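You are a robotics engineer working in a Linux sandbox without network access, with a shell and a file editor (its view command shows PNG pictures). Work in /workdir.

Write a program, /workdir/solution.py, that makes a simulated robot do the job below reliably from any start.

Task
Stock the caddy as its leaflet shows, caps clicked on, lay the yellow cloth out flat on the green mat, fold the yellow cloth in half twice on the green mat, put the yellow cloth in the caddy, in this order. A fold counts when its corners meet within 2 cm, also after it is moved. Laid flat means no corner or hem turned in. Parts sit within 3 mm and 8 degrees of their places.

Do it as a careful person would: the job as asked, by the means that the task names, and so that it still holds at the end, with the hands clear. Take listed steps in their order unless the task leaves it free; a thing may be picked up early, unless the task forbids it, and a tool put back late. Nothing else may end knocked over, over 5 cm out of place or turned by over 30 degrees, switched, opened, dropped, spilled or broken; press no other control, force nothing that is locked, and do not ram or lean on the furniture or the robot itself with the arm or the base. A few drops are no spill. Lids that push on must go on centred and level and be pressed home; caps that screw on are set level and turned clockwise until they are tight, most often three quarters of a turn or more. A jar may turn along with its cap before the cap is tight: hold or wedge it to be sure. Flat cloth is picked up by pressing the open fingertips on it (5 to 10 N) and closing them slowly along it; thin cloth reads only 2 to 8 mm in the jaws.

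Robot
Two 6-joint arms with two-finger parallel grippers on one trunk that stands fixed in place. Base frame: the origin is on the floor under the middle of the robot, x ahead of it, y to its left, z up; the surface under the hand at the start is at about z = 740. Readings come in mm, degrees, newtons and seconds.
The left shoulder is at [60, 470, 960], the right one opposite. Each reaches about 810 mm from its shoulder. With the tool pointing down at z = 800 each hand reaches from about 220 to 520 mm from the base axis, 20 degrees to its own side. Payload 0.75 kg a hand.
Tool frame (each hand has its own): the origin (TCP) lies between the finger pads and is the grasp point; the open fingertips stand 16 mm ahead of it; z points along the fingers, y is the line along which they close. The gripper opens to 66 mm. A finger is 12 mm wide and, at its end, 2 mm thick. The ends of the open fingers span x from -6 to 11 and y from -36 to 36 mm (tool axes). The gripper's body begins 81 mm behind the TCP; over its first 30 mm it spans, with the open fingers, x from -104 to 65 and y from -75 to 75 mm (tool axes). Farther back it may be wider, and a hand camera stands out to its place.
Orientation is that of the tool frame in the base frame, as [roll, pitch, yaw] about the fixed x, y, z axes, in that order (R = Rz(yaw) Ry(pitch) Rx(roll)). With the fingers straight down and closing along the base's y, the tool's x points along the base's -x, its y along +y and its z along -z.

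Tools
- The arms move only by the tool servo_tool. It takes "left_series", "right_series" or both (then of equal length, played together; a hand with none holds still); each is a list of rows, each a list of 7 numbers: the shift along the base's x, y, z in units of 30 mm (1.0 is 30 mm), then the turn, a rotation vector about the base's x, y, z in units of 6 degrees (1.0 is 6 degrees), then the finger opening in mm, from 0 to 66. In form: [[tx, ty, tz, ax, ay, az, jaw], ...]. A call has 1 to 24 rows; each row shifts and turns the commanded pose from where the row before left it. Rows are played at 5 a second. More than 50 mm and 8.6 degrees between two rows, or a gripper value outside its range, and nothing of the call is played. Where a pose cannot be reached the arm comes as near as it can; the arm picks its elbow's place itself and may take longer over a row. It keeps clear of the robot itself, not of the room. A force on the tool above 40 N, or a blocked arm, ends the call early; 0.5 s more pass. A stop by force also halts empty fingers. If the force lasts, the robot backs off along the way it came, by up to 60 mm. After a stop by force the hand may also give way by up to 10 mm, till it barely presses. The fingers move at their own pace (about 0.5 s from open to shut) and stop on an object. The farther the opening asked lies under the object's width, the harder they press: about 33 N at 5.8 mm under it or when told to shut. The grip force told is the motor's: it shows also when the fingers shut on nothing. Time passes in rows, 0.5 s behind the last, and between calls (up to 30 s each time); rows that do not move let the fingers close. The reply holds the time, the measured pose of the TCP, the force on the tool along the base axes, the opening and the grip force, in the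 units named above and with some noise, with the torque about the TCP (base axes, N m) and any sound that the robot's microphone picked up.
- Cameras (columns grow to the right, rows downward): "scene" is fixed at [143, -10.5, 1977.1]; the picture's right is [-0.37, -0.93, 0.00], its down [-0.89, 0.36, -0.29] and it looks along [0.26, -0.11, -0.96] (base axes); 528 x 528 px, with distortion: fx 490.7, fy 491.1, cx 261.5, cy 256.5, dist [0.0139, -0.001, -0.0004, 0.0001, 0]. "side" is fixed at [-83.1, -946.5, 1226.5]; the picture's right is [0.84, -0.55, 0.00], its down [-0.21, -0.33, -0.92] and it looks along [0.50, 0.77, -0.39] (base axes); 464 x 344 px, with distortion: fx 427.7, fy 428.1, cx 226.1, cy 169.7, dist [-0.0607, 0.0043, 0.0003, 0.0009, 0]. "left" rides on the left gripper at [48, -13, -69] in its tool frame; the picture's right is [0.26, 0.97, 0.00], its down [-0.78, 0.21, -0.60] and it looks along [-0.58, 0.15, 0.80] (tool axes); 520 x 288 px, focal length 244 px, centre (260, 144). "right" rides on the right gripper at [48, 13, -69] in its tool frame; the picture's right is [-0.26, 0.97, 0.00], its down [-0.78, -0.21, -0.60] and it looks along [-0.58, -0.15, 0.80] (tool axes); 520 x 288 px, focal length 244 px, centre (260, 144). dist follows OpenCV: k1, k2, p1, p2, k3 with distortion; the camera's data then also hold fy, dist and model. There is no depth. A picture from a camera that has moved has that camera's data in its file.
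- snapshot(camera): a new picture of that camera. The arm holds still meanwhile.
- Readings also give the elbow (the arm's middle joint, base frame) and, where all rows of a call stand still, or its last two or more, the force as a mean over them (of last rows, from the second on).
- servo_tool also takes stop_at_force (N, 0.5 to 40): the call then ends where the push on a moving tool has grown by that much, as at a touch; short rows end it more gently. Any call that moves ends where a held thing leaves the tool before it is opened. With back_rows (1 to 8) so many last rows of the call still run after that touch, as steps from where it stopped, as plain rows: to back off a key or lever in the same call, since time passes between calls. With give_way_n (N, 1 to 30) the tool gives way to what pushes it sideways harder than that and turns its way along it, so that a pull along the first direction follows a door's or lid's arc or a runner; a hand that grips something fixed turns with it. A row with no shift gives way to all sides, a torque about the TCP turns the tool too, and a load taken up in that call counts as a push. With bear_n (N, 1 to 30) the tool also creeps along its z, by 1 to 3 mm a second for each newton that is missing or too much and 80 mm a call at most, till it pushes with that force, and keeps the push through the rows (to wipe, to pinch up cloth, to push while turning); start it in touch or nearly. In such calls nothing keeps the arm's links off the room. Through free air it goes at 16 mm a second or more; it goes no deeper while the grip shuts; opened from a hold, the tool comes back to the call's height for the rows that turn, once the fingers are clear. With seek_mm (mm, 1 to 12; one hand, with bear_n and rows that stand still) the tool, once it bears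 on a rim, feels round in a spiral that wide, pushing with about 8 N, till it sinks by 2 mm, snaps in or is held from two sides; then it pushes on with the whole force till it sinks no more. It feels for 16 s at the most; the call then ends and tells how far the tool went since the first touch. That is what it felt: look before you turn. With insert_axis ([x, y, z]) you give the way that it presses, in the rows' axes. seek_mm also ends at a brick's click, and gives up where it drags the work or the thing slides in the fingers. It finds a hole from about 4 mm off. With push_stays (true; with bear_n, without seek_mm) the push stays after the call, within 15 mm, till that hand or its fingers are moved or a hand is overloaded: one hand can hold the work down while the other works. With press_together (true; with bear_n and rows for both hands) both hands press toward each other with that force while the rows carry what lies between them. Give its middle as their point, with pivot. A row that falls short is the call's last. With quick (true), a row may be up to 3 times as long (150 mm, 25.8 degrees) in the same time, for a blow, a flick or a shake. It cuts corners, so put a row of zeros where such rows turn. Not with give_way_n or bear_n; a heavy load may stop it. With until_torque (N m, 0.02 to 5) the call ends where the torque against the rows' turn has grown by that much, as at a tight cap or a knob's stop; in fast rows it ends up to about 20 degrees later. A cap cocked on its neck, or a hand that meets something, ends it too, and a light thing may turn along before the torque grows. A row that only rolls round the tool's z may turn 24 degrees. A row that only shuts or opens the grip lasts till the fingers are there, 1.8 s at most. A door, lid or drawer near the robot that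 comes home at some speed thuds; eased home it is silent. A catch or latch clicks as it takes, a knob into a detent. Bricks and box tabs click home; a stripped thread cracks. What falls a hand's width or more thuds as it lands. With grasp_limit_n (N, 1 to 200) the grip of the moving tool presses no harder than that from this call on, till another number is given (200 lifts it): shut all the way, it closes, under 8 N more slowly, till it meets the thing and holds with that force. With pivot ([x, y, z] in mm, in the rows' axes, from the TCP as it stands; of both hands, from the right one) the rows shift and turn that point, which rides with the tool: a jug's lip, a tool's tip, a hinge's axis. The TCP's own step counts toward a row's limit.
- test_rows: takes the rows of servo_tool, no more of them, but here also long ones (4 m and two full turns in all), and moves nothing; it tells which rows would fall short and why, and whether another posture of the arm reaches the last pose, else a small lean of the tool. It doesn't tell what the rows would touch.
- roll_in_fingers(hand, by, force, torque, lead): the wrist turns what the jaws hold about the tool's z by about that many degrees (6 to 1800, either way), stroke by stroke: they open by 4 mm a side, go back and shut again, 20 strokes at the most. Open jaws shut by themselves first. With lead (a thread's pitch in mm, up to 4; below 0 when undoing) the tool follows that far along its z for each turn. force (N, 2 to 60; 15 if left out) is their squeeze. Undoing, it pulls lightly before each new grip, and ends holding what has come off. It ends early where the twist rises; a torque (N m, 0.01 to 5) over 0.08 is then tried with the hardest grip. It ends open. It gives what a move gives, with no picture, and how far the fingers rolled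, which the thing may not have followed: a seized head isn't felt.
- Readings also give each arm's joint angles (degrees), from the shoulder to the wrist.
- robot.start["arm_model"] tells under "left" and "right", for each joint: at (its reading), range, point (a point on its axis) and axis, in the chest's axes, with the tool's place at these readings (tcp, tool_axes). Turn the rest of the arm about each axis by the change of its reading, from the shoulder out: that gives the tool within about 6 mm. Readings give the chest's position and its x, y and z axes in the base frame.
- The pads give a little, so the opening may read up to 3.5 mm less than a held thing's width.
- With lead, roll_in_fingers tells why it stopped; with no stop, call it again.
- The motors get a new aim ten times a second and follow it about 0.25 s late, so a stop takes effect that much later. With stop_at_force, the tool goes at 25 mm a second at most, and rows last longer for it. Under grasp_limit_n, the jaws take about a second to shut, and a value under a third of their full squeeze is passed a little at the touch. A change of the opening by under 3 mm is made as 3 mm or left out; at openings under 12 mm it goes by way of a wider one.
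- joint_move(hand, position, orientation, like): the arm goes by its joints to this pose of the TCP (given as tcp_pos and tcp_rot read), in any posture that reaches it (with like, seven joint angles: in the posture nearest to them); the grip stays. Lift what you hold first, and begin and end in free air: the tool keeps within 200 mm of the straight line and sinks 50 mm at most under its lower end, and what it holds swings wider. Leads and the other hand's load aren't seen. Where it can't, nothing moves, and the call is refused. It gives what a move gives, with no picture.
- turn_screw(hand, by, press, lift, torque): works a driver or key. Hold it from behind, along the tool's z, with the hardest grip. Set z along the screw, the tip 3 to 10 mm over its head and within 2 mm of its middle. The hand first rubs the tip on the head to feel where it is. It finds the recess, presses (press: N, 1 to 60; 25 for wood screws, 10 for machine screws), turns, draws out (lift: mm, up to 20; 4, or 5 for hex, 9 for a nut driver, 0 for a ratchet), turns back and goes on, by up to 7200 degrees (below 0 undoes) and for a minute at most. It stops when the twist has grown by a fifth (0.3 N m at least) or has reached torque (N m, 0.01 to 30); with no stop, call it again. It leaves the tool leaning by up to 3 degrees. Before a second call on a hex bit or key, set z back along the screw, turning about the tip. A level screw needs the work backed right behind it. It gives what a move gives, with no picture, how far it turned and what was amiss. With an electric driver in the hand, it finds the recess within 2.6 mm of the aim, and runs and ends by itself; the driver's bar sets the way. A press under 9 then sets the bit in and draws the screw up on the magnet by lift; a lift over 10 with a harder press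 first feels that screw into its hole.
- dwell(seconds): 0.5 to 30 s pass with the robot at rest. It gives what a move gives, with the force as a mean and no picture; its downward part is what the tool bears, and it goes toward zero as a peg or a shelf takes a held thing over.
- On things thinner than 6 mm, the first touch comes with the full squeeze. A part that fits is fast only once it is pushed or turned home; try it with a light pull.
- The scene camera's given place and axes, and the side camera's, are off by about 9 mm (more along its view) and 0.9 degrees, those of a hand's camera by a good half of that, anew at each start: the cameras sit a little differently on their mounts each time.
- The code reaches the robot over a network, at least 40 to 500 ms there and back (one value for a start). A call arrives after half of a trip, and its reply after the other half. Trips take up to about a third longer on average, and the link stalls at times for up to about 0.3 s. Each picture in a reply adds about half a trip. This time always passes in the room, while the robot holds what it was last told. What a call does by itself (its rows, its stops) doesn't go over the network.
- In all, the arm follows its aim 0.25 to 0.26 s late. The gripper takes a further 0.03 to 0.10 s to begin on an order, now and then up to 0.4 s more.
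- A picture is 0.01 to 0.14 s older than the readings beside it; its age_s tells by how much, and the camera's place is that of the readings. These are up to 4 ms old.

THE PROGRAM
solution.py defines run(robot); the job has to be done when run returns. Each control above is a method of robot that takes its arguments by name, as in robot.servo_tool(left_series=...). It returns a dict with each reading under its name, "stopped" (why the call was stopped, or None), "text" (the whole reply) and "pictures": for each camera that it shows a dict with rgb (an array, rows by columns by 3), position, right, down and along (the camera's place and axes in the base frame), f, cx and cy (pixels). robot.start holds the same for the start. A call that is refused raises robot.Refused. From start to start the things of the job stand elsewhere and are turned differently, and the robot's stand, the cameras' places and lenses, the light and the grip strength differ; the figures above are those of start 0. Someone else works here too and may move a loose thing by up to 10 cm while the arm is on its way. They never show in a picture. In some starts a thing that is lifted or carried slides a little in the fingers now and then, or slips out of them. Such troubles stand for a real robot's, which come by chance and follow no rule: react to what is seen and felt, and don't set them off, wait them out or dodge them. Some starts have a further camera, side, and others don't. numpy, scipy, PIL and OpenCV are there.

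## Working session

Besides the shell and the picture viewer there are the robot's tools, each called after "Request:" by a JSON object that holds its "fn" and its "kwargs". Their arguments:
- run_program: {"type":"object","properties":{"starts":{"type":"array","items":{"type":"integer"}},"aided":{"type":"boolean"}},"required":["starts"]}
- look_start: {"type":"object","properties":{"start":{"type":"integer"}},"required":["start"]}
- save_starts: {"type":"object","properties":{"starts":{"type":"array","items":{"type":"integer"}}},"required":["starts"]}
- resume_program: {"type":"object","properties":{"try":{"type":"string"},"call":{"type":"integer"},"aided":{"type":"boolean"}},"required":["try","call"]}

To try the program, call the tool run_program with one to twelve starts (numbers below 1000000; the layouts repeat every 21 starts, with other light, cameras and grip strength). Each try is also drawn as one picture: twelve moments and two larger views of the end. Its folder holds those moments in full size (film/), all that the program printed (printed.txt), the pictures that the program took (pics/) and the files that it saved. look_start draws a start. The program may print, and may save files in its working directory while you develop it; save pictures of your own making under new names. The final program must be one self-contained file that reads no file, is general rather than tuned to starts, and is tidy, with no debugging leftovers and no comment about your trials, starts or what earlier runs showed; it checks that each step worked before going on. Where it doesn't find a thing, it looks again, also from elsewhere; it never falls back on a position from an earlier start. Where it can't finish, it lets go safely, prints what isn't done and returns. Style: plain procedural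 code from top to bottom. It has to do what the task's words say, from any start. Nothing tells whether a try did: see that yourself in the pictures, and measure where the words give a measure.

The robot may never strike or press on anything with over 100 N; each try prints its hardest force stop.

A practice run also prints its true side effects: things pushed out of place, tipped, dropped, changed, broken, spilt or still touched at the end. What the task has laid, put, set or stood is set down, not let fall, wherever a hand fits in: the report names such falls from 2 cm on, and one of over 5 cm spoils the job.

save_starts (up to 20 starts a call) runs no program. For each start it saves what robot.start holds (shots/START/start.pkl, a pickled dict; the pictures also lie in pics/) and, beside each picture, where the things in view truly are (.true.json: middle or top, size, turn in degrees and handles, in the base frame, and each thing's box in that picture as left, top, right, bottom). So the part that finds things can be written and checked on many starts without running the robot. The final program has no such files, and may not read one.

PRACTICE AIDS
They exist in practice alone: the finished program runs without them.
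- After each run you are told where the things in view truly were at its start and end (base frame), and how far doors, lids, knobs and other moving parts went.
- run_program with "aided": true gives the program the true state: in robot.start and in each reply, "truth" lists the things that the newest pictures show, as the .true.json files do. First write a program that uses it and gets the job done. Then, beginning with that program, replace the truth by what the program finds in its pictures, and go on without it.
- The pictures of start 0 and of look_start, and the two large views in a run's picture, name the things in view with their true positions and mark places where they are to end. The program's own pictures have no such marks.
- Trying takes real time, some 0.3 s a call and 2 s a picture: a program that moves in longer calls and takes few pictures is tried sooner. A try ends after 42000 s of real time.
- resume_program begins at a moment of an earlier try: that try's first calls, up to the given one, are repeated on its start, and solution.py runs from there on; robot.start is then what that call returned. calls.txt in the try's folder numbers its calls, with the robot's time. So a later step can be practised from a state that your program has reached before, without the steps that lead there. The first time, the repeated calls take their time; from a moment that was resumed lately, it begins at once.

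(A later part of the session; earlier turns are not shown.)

View /workdir/runs/066_start112/film.png

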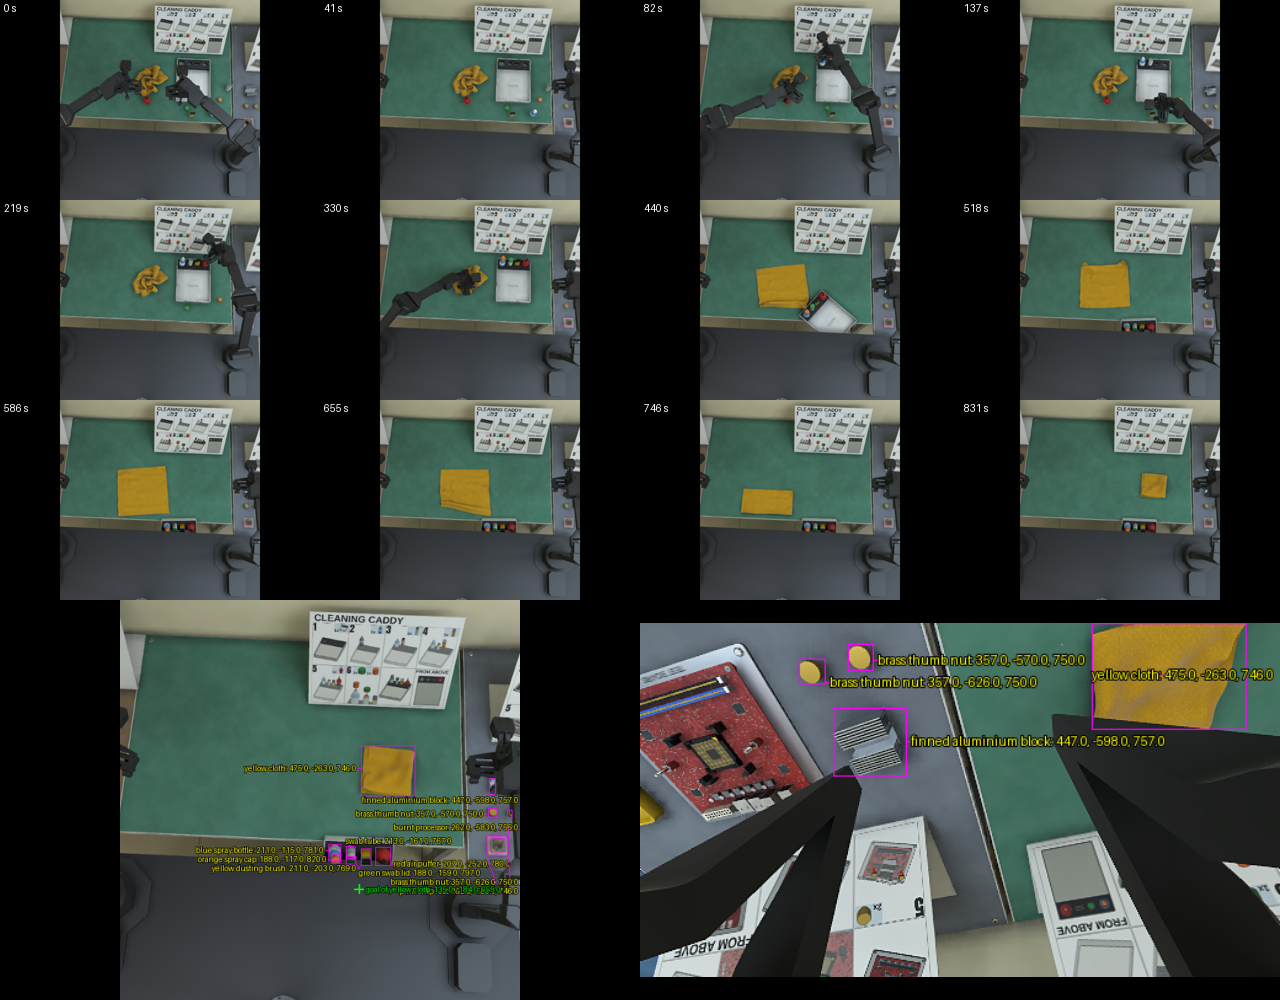

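View /workdir/runs/066_start114/film.png

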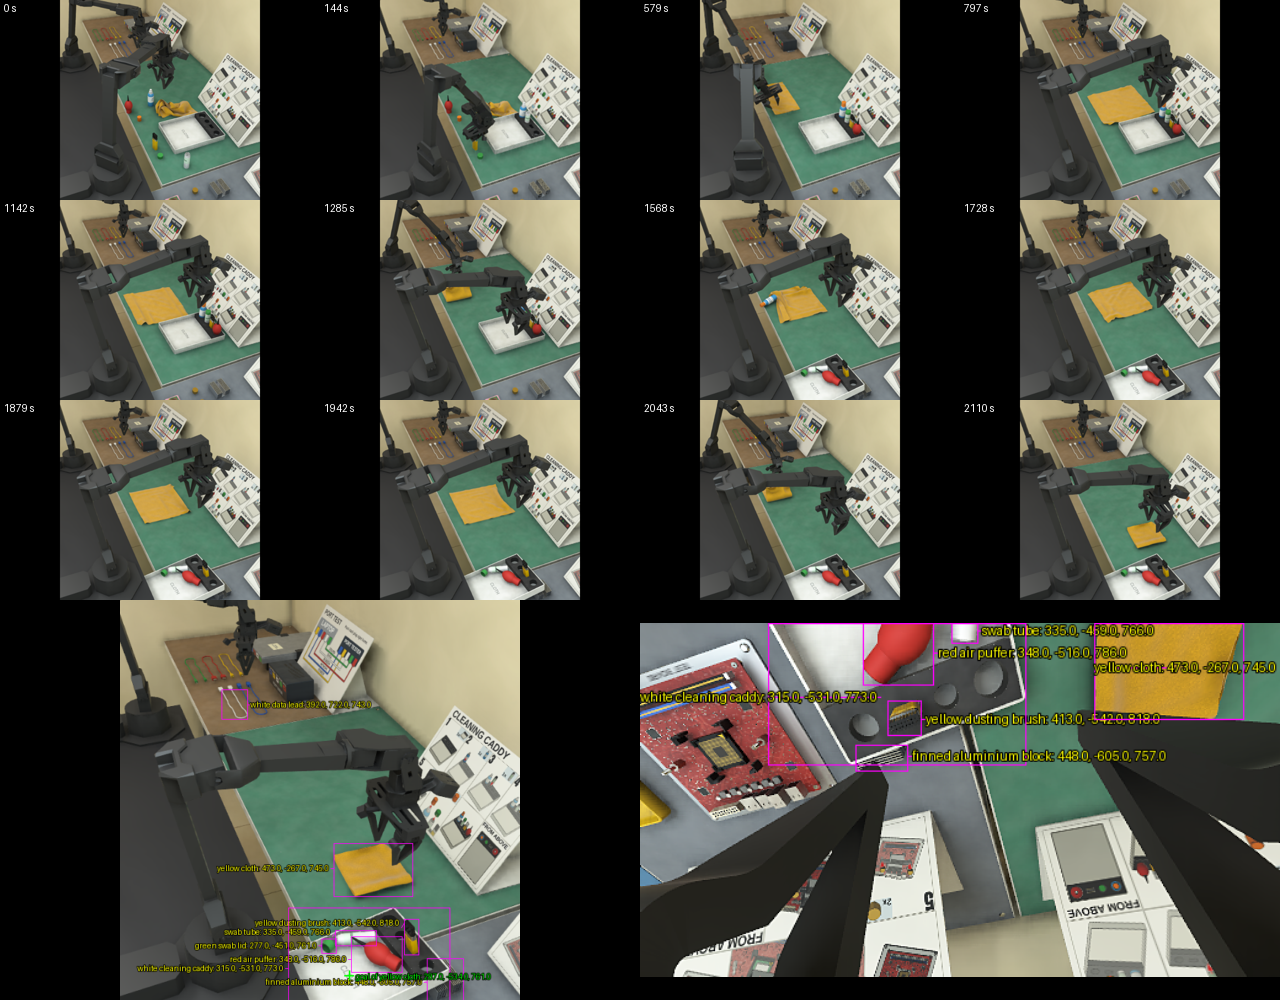

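```bash
cd /workdir && head -5 runs/066_start112/calls.txt; ls runs/066_start112/pics | wc -l; ls runs/066_start112/pics | head -400 | tr '\n' ' '; echo; awk '$2>325 && $2<525' runs/066_start112/calls.txt | tr '\n' ';'
```

```text
1 0.1 s snapshot
2 2.6 s servo_tool
3 2.7 s snapshot
4 5.4 s servo_tool
5 5.5 s snapshot
258
000_left.json 000_left.png 000_right.json 000_right.png 000_scene.json 000_scene.png 000_side.json 000_side.png 001_scene.json 001_scene.png 003_scene.json 003_scene.png 005_right.json 005_right.png 007_right.json 007_right.png 010_right.json 010_right.png 012_right.json 012_right.png 014_right.json 014_right.png 017_right.json 017_right.png 019_right.json 019_right.png 022_right.json 022_right.png 024_right.json 024_right.png 028_left.json 028_left.png 030_left.json 030_left.png 032_left.json 032_left.png 035_left.json 035_left.png 037_left.json 037_left.png 041_scene.json 041_scene.png 044_right.json 044_right.png 048_right.json 048_right.png 059_left.json 059_left.png 062_left.json 062_left.png 063_right.json 063_right.png 074_left.json 074_left.png 075_right.json 075_right.png 083_right.json 083_right.png 087_right.json 087_right.png 097_left.json 097_left.png 101_left.json 101_left.png 102_right.json 102_right.png 116_left.json 116_left.png 117_right.json 117_right.png 124_right.json 124_right.png 129_right.json 129_right.png 138_left.json 138_left.png 142_left.json 142_left.png 143_right.json 143_right.png 154_left.json 154_left.png 155_right.json 155_right.png 162_right.json 162_right.png 166_right.json 166_right.png 176_left.json 176_left.png 179_left.json 179_left.png 180_right.json 180_right.png 192_left.json 192_left.png 193_right.json 193_right.png 199_right.json 199_right.png 203_right.json 203_right.png 212_left.json 212_left.png 215_left.json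 215_left.png 216_right.json 216_right.png 232_right.json 232_right.png 236_right.json 236_right.png 245_left.json 245_left.png 248_left.json 248_left.png 251_left.json 251_left.png 252_right.json 252_right.png 271_scene.json 271_scene.png 273_left.json 273_left.png 274_right.json 274_right.png 277_left.json 277_left.png 292_scene.json 292_scene.png 294_left.json 294_left.png 295_right.json 295_right.png 297_left.json 297_left.png 298_right.json 298_right.png 320_scene.json 320_scene.png 322_left.json 322_left.png 323_right.json 323_right.png 325_left.json 325_left.png 326_right.json 326_right.png 345_scene.json 345_scene.png 347_left.json 347_left.png 348_right.json 348_right.png 350_left.json 350_left.png 351_right.json 351_right.png 370_scene.json 370_scene.png 372_left.json 372_left.png 373_right.json 373_right.png 382_scene.json 382_scene.png 384_left.json 384_left.png 385_right.json 385_right.png 394_scene.json 394_scene.png 396_left.json 396_left.png 397_right.json 397_right.png 406_scene.json 406_scene.png 408_left.json 408_left.png 409_right.json 409_right.png 418_scene.json 418_scene.png 420_left.json 420_left.png 421_right.json 421_right.png 436_scene.json 436_scene.png 438_left.json 438_left.png 439_right.json 439_right.png 454_scene.json 454_scene.png 456_left.json 456_left.png 457_right.json 457_right.png 459_left.json 459_left.png 460_right.json 460_right.png 478_scene.json 478_scene.png 480_left.json 480_left.png 481_right.json 481_right.png 490_scene.json 490_scene.png 492_left.json 492_left.png 493_right.json 493_right.png 502_scene.json 502_scene.png 504_left.json 504_left.png 505_right.json 505_right.png 513_scene.json 513_scene.png 515_left.json 515_left.png 516_right.json 516_right.png 518_left.json 518_left.png 519_right.json 519_right.png 532_scene.json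 532_scene.png 534_left.json 534_left.png 535_right.json 535_right.png 538_left.json 538_left.png 546_scene.json 546_scene.png 553_scene.json 553_scene.png 555_left.json 555_left.png 556_right.json 556_right.png 559_right.json 559_right.png 574_scene.json 574_scene.png 576_left.json 576_left.png 577_right.json 577_right.png 581_right.json 581_right.png 
247 329.9 s servo_tool;248 330.9 s servo_tool;249 336.4 s servo_tool;250 338.4 s servo_tool;251 344.7 s servo_tool;252 345.7 s servo_tool;253 347.2 s servo_tool;254 348.9 s servo_tool;255 349.0 s snapshot;256 352.7 s servo_tool;257 352.8 s snapshot;258 353.0 s snapshot;259 356.5 s servo_tool;260 356.9 s snapshot;261 357.1 s snapshot;262 359.0 s servo_tool;263 359.9 s servo_tool;264 360.7 s servo_tool;265 361.9 s servo_tool;266 371.4 s servo_tool;267 372.5 s servo_tool;268 376.5 s servo_tool;269 377.4 s servo_tool;270 378.2 s servo_tool;271 379.1 s servo_tool;272 379.9 s servo_tool;273 380.7 s servo_tool;274 381.6 s servo_tool;275 387.2 s servo_tool;276 388.1 s servo_tool;277 389.3 s servo_tool;278 390.8 s servo_tool;279 392.3 s servo_tool;280 395.4 s servo_tool;281 395.5 s snapshot;282 398.6 s servo_tool;283 398.7 s snapshot;284 398.9 s snapshot;285 402.2 s servo_tool;286 402.5 s snapshot;287 402.7 s snapshot;288 404.5 s servo_tool;289 405.4 s servo_tool;290 406.3 s servo_tool;291 407.6 s servo_tool;292 417.4 s servo_tool;293 418.4 s servo_tool;294 423.1 s servo_tool;295 424.1 s servo_tool;296 424.9 s servo_tool;297 430.5 s servo_tool;298 431.5 s servo_tool;299 432.5 s servo_tool;300 433.8 s servo_tool;301 435.4 s servo_tool;302 436.9 s servo_tool;303 439.9 s servo_tool;304 440.0 s snapshot;305 443.1 s servo_tool;306 443.2 s snapshot;307 443.4 s snapshot;308 446.3 s servo_tool;309 446.7 s snapshot;310 446.9 s snapshot;311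 448.7 s servo_tool;312 449.6 s servo_tool;313 450.4 s servo_tool;314 451.6 s servo_tool;315 457.1 s servo_tool;316 458.2 s servo_tool;317 462.3 s servo_tool;318 463.2 s servo_tool;319 464.1 s servo_tool;320 469.6 s servo_tool;321 470.5 s servo_tool;322 471.7 s servo_tool;323 473.4 s servo_tool;324 474.8 s servo_tool;325 475.7 s servo_tool;326 478.4 s servo_tool;327 481.4 s servo_tool;328 481.6 s snapshot;329 484.6 s servo_tool;330 484.7 s snapshot;331 484.9 s snapshot;332 487.4 s servo_tool;333 489.7 s servo_tool;334 490.6 s servo_tool;335 491.4 s servo_tool;336 492.7 s servo_tool;337 494.9 s servo_tool;338 496.3 s servo_tool;339 499.7 s servo_tool;340 499.9 s snapshot;341 502.9 s servo_tool;342 503.1 s snapshot;343 503.3 s snapshot;344 506.3 s servo_tool;345 508.0 s servo_tool;346 508.9 s servo_tool;347 509.7 s servo_tool;348 511.0 s servo_tool;349 513.3 s servo_tool;350 514.9 s servo_tool;351 518.0 s servo_tool;352 518.2 s snapshot;353 521.4 s servo_tool;354 521.6 s snapshot;355 521.8 s snapshot;
```

```bash
cd /workdir && cat src/cloth.py
```

```text
# ---------------------------------------------------------------- seeing the cloth

SIDE = 294.0
CELL = 1.5
HEAPED, FLAT = (2, 12, 24, 36), (2,)  # the heights at which the cloth is looked for


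def learn_scene():
    """Puts the scene camera right on the caddy, and finds the mat's front edge with it."""
    raw = overview()
    fits = [fitted_to_caddy(view, (6, 4, 2.5)) for view in aimed_at_caddy(raw, 2.5, 3)]
    view = max(fits, key=lambda fit: len(fit[1][0]))[0]
    S["model"]["scene"] = np.r_[turn_vector(raw["R"].T @ view["R"]), raw["R"].T @ (view["t"] - raw["t"])]
    learn_colour_cast("scene", [view])
    xs, ys = S["caddy"][0] + np.arange(-330, -140), S["caddy"][1] + np.arange(-100, 400, 20)
    places = np.dstack([*np.meshgrid(xs, ys), np.full((len(ys), len(xs)), TABLE)])
    mat = ndimage.minimum_filter1d(sample(mat_colour(view), project(view, places)) > 0.5, 9)
    S["front"] = np.percentile([xs[row.argmax()] - 4 for row in mat if row.any()], 30)
    dbg("scene", S["model"]["scene"], [len(f[1][0]) for f in fits], S["front"], S["caddy"])


def on_mat(depth, aside):
    """The place on the mat so far behind its front edge and so far left of the caddy's middle."""
    return np.array([S["front"] + depth, S["caddy"][1] + aside, TABLE])


def over_mat(places):
    return (np.abs(places - on_mat(300, 240))[..., :2] < (300, 430)).all(-1)


def largest_patch(cells):
    labels = ndimage.label(cells)[0]
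    return labels == 1 + np.argmax(np.bincount(labels.ravel(), minlength=2)[1:])


def cloth_chart(views, middle, heights, reach=330):
    """The table seen from above round a place: which cells hold the cloth, and where the first cell lies.

    A cell holds it if, at one of the heights, no view shows the mat there and one shows cloth; two must higher up.
    So does a cell that is hidden from view and has cloth round it."""
    steps = np.arange(-reach, reach, CELL)
    places = np.dstack([*np.meshgrid(middle[0] + steps, middle[1] + steps), np.full((len(steps),) * 2, TABLE)])
    maps = [np.dstack([(1 + colour_map(view, colour)) * view["free"] for colour in ("cloth", "mat")]).astype(np.float32)
            for view in views]
    cloth = 0
    for height in heights:
        seen = np.sort([cv2.remap(both, project(view, places + height * UP).astype(np.float32), None, cv2.INTER_LINEAR) - 1
                        for view, both in zip(views, maps)], 0)[-2:]
        agreed = seen[-1 if height == heights[0] else 0, ..., 0]
        cloth = np.maximum(cloth, np.minimum(agreed, 1 - seen[-1, ..., 1]))
    cells = largest_patch(ndimage.binary_closing((cloth > 0.35) & over_mat(places), iterations=2))
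    if cells.any() and len(heights) == 1:
        hull = cv2.fillConvexPoly(np.zeros(cells.shape, np.uint8), cv2.convexHull(np.argwhere(cells.T).astype(np.int32)), 1)
        cells = largest_patch(cells | (hull > 0) & (seen[0, ..., 0] < 0) & (seen[-1].max(-1) < 0.35))
    return ndimage.binary_fill_holes(cells), places[0, 0]


def depth_map(chart):
    """A function that tells how far points lie inside the cloth's outline."""
    depth = CELL * (ndimage.distance_transform_edt(chart[0]) - ndimage.distance_transform_edt(~chart[0]))
    return lambda points: sample(depth, (points - chart[1])[..., :2] / CELL, -99.0)


def area_of(chart):
    """The cloth's outline as a share of its whole area."""
    return chart[0].sum() * (CELL / SIDE)**2


def middle_of(chart):
    return chart[1] + CELL * at(ndimage.center_of_mass(chart[0])[::-1], 0)


def outline_of(chart):
    """Points 2 mm apart round the cloth, anticlockwise."""
    contour = max(cv2.findContours(chart[0].astype(np.uint8), cv2.RETR_EXTERNAL, cv2.CHAIN_APPROX_NONE)[0], key=len)
    smoothed = ndimage.gaussian_filter1d(contour[::-1, 0] + 0.0, 1, axis=0, mode="wrap")
    points = chart[1] + CELL * np.c_[smoothed, np.zeros(len(contour))]
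    way = np.r_[0, np.cumsum(np.linalg.norm(np.diff(points, axis=0), axis=1))]
    return np.column_stack([np.interp(np.arange(0, way[-1], 2), way, column) for column in points.T])


def tips_of(outline):
    """The outline's points that stick out: index, and how unlike a clean corner each is."""
    def arms(reach):
        return [(np.roll(outline, k, 0) - outline) / np.linalg.norm(np.roll(outline, k, 0) - outline, axis=1)[:, None]
                for k in (-reach, reach)]

    angles = [np.degrees(np.arctan2(np.cross(a, b)[:, 2], (a * b).sum(1))) % 360 for a, b in map(arms, (7, 14, 26))]
    sharpness = (angles[0] + angles[1]) / 2
    found = np.flatnonzero((sharpness == ndimage.minimum_filter1d(sharpness, 25, mode="wrap")) & (sharpness < 166))
    return [(i, np.mean([max(angle[i] - 97, 0.6 * (87 - angle[i]), 0) for angle in angles])) for i in found]


def rectangle_of(outline):
    """The corners, anticlockwise, of the four straight sides that fit an outline, and how far each lies off it."""
    corners = np.c_[cv2.boxPoints(cv2.minAreaRect(outline[:, :2].astype(np.float32))), np.full(4, TABLE)]
    corners = corners[np.argsort([heading(corner - corners.mean(0)) for corner in corners])]
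    for width in (25, 8):
        lines = []
        for a, b in zip(corners, np.roll(corners, -1, 0)):
            share, off = (outline - a) @ (b - a) / np.sum((b - a)**2), np.cross(unit(b - a), outline - a)[:, 2]
            near = (np.abs(share - 0.5) < 0.44) & (np.abs(off) < width)
            slope, start = np.polyfit(share[near], off[near], 1) if near.sum() > 15 else (0, 0)
            ends = [[*(end + by * np.cross(UP, unit(b - a)))[:2], 1] for end, by in ((a, start), (b, start + slope))]
            lines.append(np.cross(*ends))
        meets = np.cross(np.roll(lines, 1, 0), lines)
        corners = np.c_[meets[:, :2] / meets[:, 2:], np.full(4, TABLE)]
    rim = np.vstack([np.linspace(a, b, 60, endpoint=False) for a, b in zip(corners, np.roll(corners, -1, 0))])
    gaps = np.linalg.norm(rim[:, None] - outline, axis=2)
    return corners, max(gaps.min(1).max(), gaps.min(0).max())


def sides_of(corners):
    return np.linalg.norm(np.roll(corners, -1, 0) - corners, axis=1)


def overlook(hand, middle):
    """The cost and pose for a hand's camera to have the whole cloth in view between the fingers, from its own side."""
    camera, options = camera_in_tool(hand), []
    for azimuth in range(26, 111, 14):
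        for lean in range(-8, 21, 7):
            for distance in (400, 450, 500):
                R = tool_frame(-azimuth * LEFTWARD[hand], lean)
                aim = middle - R @ [30, 24 * LEFTWARD[hand], 0]
                pose = pose_with(camera["t"] + distance * camera["R"][:, 2], aim, R)
                options.append((strain(hand, pose) + abs(azimuth - 82) / 5 + abs(lean) / 3 + abs(distance - 480) / 12, pose))
    return min(options, key=lambda option: option[0])


def find_cloth():
    """Looks at the cloth with the scene camera and the hands' cameras. Returns the views and its middle."""
    views = [overview()]
    for search in (None, on_mat(200, 300), on_mat(170, 0), on_mat(200, 560)):
        if search is not None:
            hand = "left" if search[1] > S["caddy"][1] + 100 else "right"
            swing({other: PARKED[other] for other in HANDS if other != hand})
            views = [look_from(hand, overlook(hand, search)[1]), look("scene")]
        chart = cloth_chart(views, on_mat(250, 270), (10,), 520)
        for last in (False, True):
            if area_of(chart) > 0.05:
                aimed = middle_of(chart)
                options = {hand: overlook(hand, aimed) for hand in HANDS}
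                hands = [hand for hand in HANDS if options[hand][0] < 150]
                swing({hand: options[hand][1] if hand in hands else PARKED[hand] for hand in HANDS}, OPEN)
                views += [look(hand) for hand in hands]
                chart = cloth_chart(views, aimed, (10,))
                if area_of(chart) > 0.05 and (last or np.linalg.norm(middle_of(chart) - aimed) < 14):
                    return views, middle_of(chart)
    raise Stuck("the cloth is nowhere to be seen")


def shows_cloth(places):
    """The share of these places at which the scene camera sees the cloth."""
    view = look("scene")
    return sample(colour_map(view, "cloth"), project(view, places)).mean()


def has_moved(views, middle, hands):
    """True if these hands' cameras now see bare mat where the views showed the cloth."""
    before = ndimage.binary_erosion(cloth_chart(views, middle, HEAPED)[0], iterations=7)
    now = cloth_chart(views + [look(hand) for hand in hands], middle, HEAPED)[0]
    dbg("lost", round((before & ~now).sum() * CELL**2))
    return (before & ~now).sum() * CELL**2 > 400


# ---------------------------------------------------------------- handling the cloth

FINGERTIP = np.array([5.0, 0, TIP])
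PINCH_OPENING = 46.0
SHUT = 1.0  # the opening asked for on cloth: a harder squeeze would crease it
GRIPPER, SHUT_GRIPPER = (np.vstack(gripper_pieces(opening)) for opening in (PINCH_OPENING, 9))
LEVEL_HOLD = {hand: tool_frame(-87 * side, 6) for hand, side in LEFTWARD.items()}  # for an edge held from left to right


def tip_pose(place, azimuth, lean):
    """The pose that puts the lowest part of the fingers' ends at a place."""
    return pose_with(FINGERTIP + [np.clip(lean / 3, -5, 5), 0, 0], place, tool_frame(azimuth, lean))


def tip_of(hand):
    p, R = tool_pose(hand)
    return p + R @ FINGERTIP


def holds(hand):
    return SHUT + 0.6 < reading(hand, "gripper_width") < 25


def effort(hand, pose, gripper=GRIPPER):
    """How awkward a pose is for an arm, and how near the stocked caddy: 0 when easy, over 100 when out of the question."""
    cost = strain(hand, pose) + 6 * max(0, joints_at(hand, pose)[1] - 63)
    return cost if cost > 100 else cost + 12 * max(0, 10 - clearance(gripper @ pose[1].T + pose[0]))


def stance(hand, places, azimuth, gripper=SHUT_GRIPPER):
    """How awkward it is to have the fingertips at these places with this azimuth, and the best lean for it."""
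    return min((lean / 4 + max(effort(hand, tip_pose(place, azimuth, lean), gripper) for place in places), lean)
               for lean in range(0, 41, 5))


def peer_at(target, direction):
    """A close look at a place, as nearly along a direction as an arm can manage."""
    options = []
    for hand, azimuth, lean, distance in product(HANDS, range(-120, 1, 15), range(-35, 26, 10), (230, 290, 350)):
        camera, R = camera_in_tool(hand), tool_frame(azimuth, lean)
        pose = pose_with(camera["t"] + distance * camera["R"][:, 2], target, R)
        off_line = np.linalg.norm(R @ camera["R"][:, 2] - unit(direction))
        options.append((70 * off_line + distance / 8 + effort(hand, pose), hand, pose))
    _, hand, pose = min(options, key=lambda option: option[0])
    dbg("  peer", hand, round(_), pose[0].round(), (pose[1] @ camera_in_tool(hand)["R"][:, 2]).round(1))
    swing({other: PARKED[other] for other in HANDS if other != hand})
    swing({hand: shifted(pose, 40 * UP)}, OPEN)
    go(hand, pose, rest=1)
    view = look(hand)
    lift_off([hand], 40)
    return view


def gap_between(*poses):
    """The least distance between two grippers at these poses."""
    return cdist(*[GRIPPER[::3] @ R.T + p for p, R in poses]).min()


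def keep_apart(poses):
    return gap_between(*poses.values()) > 45


def hover(poses, opening):
    """Brings hands over these poses, one after the other if they would pass too near. True if they have got there."""
    goals = {hand: shifted(pose, 110 * UP) for hand, pose in poses.items()}
    if len(goals) == 2:
        lefts, rights = ([chain(hand, q)[2] for q in np.linspace(true_joints(hand), joints_at(hand, goals[hand]), 13)]
                         for hand in HANDS)
        gaps = np.array([[gap_between(left, right) for right in rights] for left in lefts])
        if gaps.diagonal().min() < 35:
            first = "left" if min(*gaps[:, 0], *gaps[-1]) > min(*gaps[0], *gaps[:, -1]) else "right"
            dbg("one by one", first)
            swing({first: goals[first]}, opening)
    return swing(goals, opening)


def touch_down(poses, force):
    """Brings the fingertips down on the cloth and has them bear on it. False if something was in the way."""
    return all(follow({hand: [shifted(pose, height * UP)] for hand, pose in poses.items()}, step=26)
               for height in (28, 10, 1)) and press(poses, force)


def lift_off(hands, by=110):
    follow({hand: [shifted(tool_pose(hand), by * UP)] for hand in hands}, step=30)


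def close_on_cloth(hands):
    """Closes the fingers slowly and gently. True if all these hands then hold something."""
    jaws = np.arange(SHUT, max(S["jaw"][hand] for hand in hands) - 3, 4)[::-1]
    send({hand: np.array([[*(-0.004 * UP), 0, 0, 0, jaw] for jaw in jaws]) for hand in hands}, grasp_limit_n=12)
    still(hands, [SHUT] * 2)
    dbg("pinch", [(h, tip_of(h), reading(h, "gripper_width")) for h in hands])
    return all(holds(hand) for hand in hands)


def pinch(poses, force=7):
    """Presses the open fingertips on the cloth at these poses and closes them along it. True if all hold it."""
    return touch_down(poses, force) and close_on_cloth(poses)


def shift_with_fingers(hand, shift, jaws, **options):
    """Shifts the tool evenly, keeping its push, while the fingers go through these openings."""
    pose, q = tool_pose(hand), true_joints(hand)
    shares = np.linspace(0, 1, len(jaws) + 1)[1:]
    rows = rows_for(hand, [joints_at(hand, shifted(pose, share * shift), q) for share in shares], S["push"][hand])
    rows[:, 6], S["jaw"][hand] = jaws, jaws[-1]
    send({hand: rows}, **options)


def let_go(hands, opening=34, rise=110):
    """Opens the fingers and draws them back along their own line."""
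    still(hands, np.linspace(12, opening, 4))
    follow({hand: [shifted(tool_pose(hand), -25 * tool_pose(hand)[1][:, 2])] for hand in hands}, step=14)
    lift_off(hands, rise)


def slide(strokes, force=6):
    """Presses shut fingertips on the cloth and draws it along. A stroke is a list of places for a hand."""
    starts = {}
    for hand, stroke in strokes.items():
        (cost, lean), azimuth = min((stance(hand, stroke, radial(hand, stroke[0]) + by), radial(hand, stroke[0]) + by)
                                    for by in (0, 25, -25, 50, -50))
        if cost < 150:
            starts[hand] = tip_pose(stroke[0], azimuth, lean)
    if starts and hover(starts, 0):
        if touch_down(starts, force):
            follow({hand: [shifted(tool_pose(hand), place - strokes[hand][0]) for place in strokes[hand][1:]]
                    for hand in starts}, step=8, push=-force * UP)
            dbg("slid", [(h, tip_of(h) - strokes[h][-1]) for h in starts])
        lift_off(starts)


def held_line():
    """The middle of the line between both hands' fingertips, the yaw square to it, and half its length."""
    left, right = tip_of("left"), tip_of("right")
    return (left + right) / 2, wrap(heading(left - right) - 90), np.linalg.norm(left - right) / 2


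def stretch():
    """Draws the hands apart until the cloth between them holds them back."""
    for step in range(16):
        _, yaw, before = held_line()
        done = follow({hand: [shifted(tool_pose(hand), 7 * side * towards(yaw + 90))] for hand, side in LEFTWARD.items()})
        half = held_line()[2]
        if not done or step and half - before < 4.5 or half > 0.62 * SIDE:
            break
    dbg("stretched", step, round(2 * half))


def carried(hand, place, R):
    """A pose with the fingertips at a place, tipped away from the shoulder as far as the arm's reach asks."""
    across = np.cross(towards(radial(hand, place)), UP)
    for by in range(0, 60, 2):
        pose = pose_with(FINGERTIP, place, turn(by * across) @ R)
        if wrist_span(hand, pose) < 578:
            break
    return pose


def line_poses(middle, yaw, half, frames=LEVEL_HOLD):
    """Poses for both hands at the ends of a line (middle, yaw square to it, half length), tipped clear of each other."""
    for by in range(0, 46, 3):
        poses = {hand: carried(hand, middle + side * half * towards(yaw + 90), turn(-side * by * towards(yaw)) @ frames[hand])
                 for hand, side in LEFTWARD.items()}
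        if keep_apart(poses):
            break
    return poses


def carry(stations, step=28):
    """Leads both hands through stations, each of which has a pose for either."""
    return follow({hand: [station[hand] for station in stations] for hand in HANDS}, step=step)


def trail(end, direction, length, tilt=0, run_up=0):
    """The way, with the fingers' tilt, that lays down what hangs so far from the fingertips and ends at a place.

    Over the run-up only the hem touches and is drawn along."""
    return [(end - back * direction + height * UP, share * tilt) for back, height, share in (
        (1.1 * length + run_up, length + 25, 0), (1.08 * length + run_up, length, 0), (0.88 * length, 0.82 * length, 0.3),
        (0.45 * length, 0.34 * length + 8, 0.8), (0.18 * length, 0.1 * length + 16, 1), (0, 20, 1))]


def set_down(hands):
    """Lowers whatever these hands hold of the cloth onto the mat, and lets go."""
    height = min(tip_of(hand)[2] for hand in hands) - TABLE
    if height > 35 and len(hands) == 2:
        for drop in np.linspace(height - 35, 0, 8):
            poses = {hand: shifted(tool_pose(hand), -drop * UP) for hand in hands}
            if min(clearance(GRIPPER @ R.T + p) for p, R in poses.values()) > 10:
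                break
        carry([poses])
    elif height > 35 and holds(*hands):
        hand, = hands
        goal = on_mat(150, 280 + 70 * LEFTWARD[hand])
        frame = tool_frame(radial(hand, goal), 0)
        go(hand, *[carried(hand, goal + z * UP, frame) for z in (max(height, 150), 35)], step=28)
    let_go(hands)
    swing({hand: PARKED[hand] for hand in hands}, OPEN)
```

```bash
cd /workdir && cat src/motion.py
```

```text
# ---------------------------------------------------------------- moving the arms

PLAY = np.array([0.05, 0.55, 0.45, 0.15, 0.15, 0.0])  # how far each joint trails its command through friction
STIFFNESS = np.array([5.0, 5, 4, 2.5, 2, 2.5])  # N m for each degree that a joint is held back


class Stuck(Exception):
    """The step at hand cannot be carried on."""


def call(tool, **arguments):
    try:
        reply = getattr(S["robot"], tool)(**arguments)
    except S["robot"].Refused as refusal:
        raise Stuck(f"{tool} was refused: {refusal}")
    if "time" in reply:
        S["reading"] = reply
    return reply


def reading(hand, name):
    return S["reading"][f"{hand}_{name}"]


def read_joints(hand):
    mirror = 1 if hand == "right" else -1
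    return np.delete(reading(hand, "joint angles"), 2) * np.array([mirror, 1, 1, mirror, 1, mirror])


def tool_pose(hand):
    """Where the tool truly is: the readings with the calibration applied."""
    q, model = read_joints(hand), S["model"][hand]
    p, R = chain(hand, q + model[:6])[2]
    return p + model[6:9] + reading(hand, "tcp_pos") - chain(hand, q)[2][0], R


def true_joints(hand):
    return joints_at(hand, tool_pose(hand), read_joints(hand))


def joints_at(hand, pose, near=None):
    return joints_for(hand, (pose[0] - S["model"][hand][6:9], pose[1]), near)


def wrist_span(hand, pose):
    return np.linalg.norm(pose[0] - HAND_LENGTH * pose[1][:, 2] - SHOULDER[hand] - S["model"][hand][6:9])


def reachable(hand, pose):
    return within_limits(hand, joints_at(hand, pose))


def command_for(hand, q):
    """The pose to ask for so that the joints stand at q, against their friction and the push that is wanted."""
    axes, points, (tcp, _) = chain(hand, q)
    give = np.cross(axes, tcp - points) @ S["push"][hand] / 1000 / STIFFNESS
    return chain(hand, q - S["model"][hand][:6] + PLAY * S["play"][hand] + give)[2]


def rows_for(hand, joints, push=None):
    """Rows that lead a hand from where it is through these joint angles, building up a push (N) on the way."""
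    q, rows = true_joints(hand), []
    last = command_for(hand, q)
    pushes = np.linspace(S["push"][hand], np.zeros(3) if push is None else push, len(joints) + 1)[1:]
    for goal, S["push"][hand] in zip(joints, pushes):
        S["play"][hand] = np.clip(S["play"][hand] + (goal - q) / 0.15, -1, 1)
        q, pose = goal, command_for(hand, goal)
        rows.append(np.r_[(pose[0] - last[0]) / 30, turn_vector(pose[1] @ last[1].T) / 6, S["jaw"][hand]])
        last = pose
    return np.array(rows)


def send(rows, **options):
    """Plays rows for one hand or both. True if all of them ran."""
    count = len(next(iter(rows.values())))
    split = {hand: [] for hand in rows}
    for i in range(count):
        parts = max(int(max(np.linalg.norm(r[i, :3]) * 30 / 49, np.linalg.norm(r[i, 3:6]) * 6 / 8.4)) + 1
                    for r in rows.values())
        for hand, r in rows.items():
            split[hand] += [[float(v) for v in (*(r[i, :6] / parts), r[i, 6])]] * parts
    for first in range(0, len(next(iter(split.values()))), 24):
        series = {hand + "_series": r[first:first + 24] for hand, r in split.items()}
        reply = call("servo_tool", **series, **options)
        S["sounds"] += " ".join(str(value) for key, value in reply.items() if "sound" in key or "heard" in key)
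        if reply["stopped"] or any("out of reach" in key for key in reply):
            dbg("STOP", reply["stopped"], [(k, v) for k, v in reply.items() if "out of reach" in k])
            for hand in rows:
                S["play"][hand], S["push"][hand] = np.zeros(6), np.zeros(3)
            return False
    return True


def steps_between(a, b, step):
    turned = np.linalg.norm(turn_vector(b[1] @ a[1].T))
    return int(max(np.linalg.norm(b[0] - a[0]) / step, turned / min(7.0, step / 3))) + 1


def follow(paths, step=38.0, jaws=None, rest=0, push=None, **options):
    """Moves hands in straight lines through their lists of poses, in time with each other, then rests for some rows."""
    S["jaw"].update(jaws or {})
    last = {hand: tool_pose(hand) for hand in paths}
    joints = {hand: [true_joints(hand)] for hand in paths}
    for goals in zip(*paths.values()):
        goals = dict(zip(paths, goals))
        count = max(steps_between(last[hand], goals[hand], step) for hand in paths)
        for hand in paths:
            for k in range(1, count + 1):
                joints[hand].append(joints_at(hand, blend(last[hand], goals[hand], k / count), joints[hand][-1]))
        last = goals
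    return send({hand: rows_for(hand, q[1:] + q[-1:] * rest, push) for hand, q in joints.items()}, **options)


def go(hand, *poses, jaw=None, **options):
    return follow({hand: poses}, jaws=None if jaw is None else {hand: jaw}, **options)


def sweep(goals):
    """Moves hands by their joints, straight from where these stand to where they must. True if all rows ran."""
    ends = {hand: (true_joints(hand), joints_at(hand, pose)) for hand, pose in goals.items()}
    count = 1
    for hand, (a, b) in ends.items():
        way = [chain(hand, a + (b - a) * s)[2] for s in np.linspace(0, 1, 7)]
        count = max(count, int(6 * max(max(np.linalg.norm(v[0] - u[0]) / 44,
                                           np.linalg.norm(turn_vector(v[1] @ u[1].T)) / 7.8)
                                       for u, v in zip(way, way[1:]))) + 1)
    shares = np.arange(1, count + 1)[:, None] / count
    return send({hand: rows_for(hand, a + (b - a) * shares) for hand, (a, b) in ends.items()})


def swing(goals, jaw=None):
    """Moves hands through free air by their joints, which also unwinds the wrists. True if they have got there."""
    def astray(hand):
        return np.abs(true_joints(hand) - joints_at(hand, goals[hand])).max()

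    if jaw is not None:
        S["jaw"].update({hand: jaw for hand in goals})
    if goals and not sweep(goals):
        for hand in [*goals, *goals]:
            if astray(hand) > 4:
                sweep({hand: goals[hand]})
    for hand in goals:
        if astray(hand) > 25:
            q = joints_at(hand, goals[hand]) - S["model"][hand][:6]
            p, R = chain(hand, q)[2]
            mirror = 1 if hand == "right" else -1
            like = np.insert(q * np.array([mirror, 1, 1, mirror, 1, mirror]), 2, 0.0)
            try:
                call("joint_move", hand=hand, position=p.tolist(), like=like.tolist(),
                     orientation=Rotation.from_matrix(R).as_euler("xyz", degrees=True).tolist())
            except Stuck:
                return False
    return all(astray(hand) < 8 for hand in goals)


def press(hands, force):
    """Has hands that touch something bear straight down on it with this force, without sliding."""
    return send({hand: rows_for(hand, [true_joints(hand)] * 3, -force * UP) for hand in hands})


def still(hands, jaws, **options):
    """Rows that only work the fingers, one for each opening in `jaws`."""
    for hand in hands:
        S["jaw"][hand] = jaws[-1]
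    return send({hand: np.c_[np.zeros((len(jaws), 6)), jaws] for hand in hands}, **options)


def shifted(pose, by):
    return pose[0] + by, pose[1]


def pose_with(point, place, R):
    """The pose that brings a point given in the tool's frame to a place."""
    return place - R @ point, R
```

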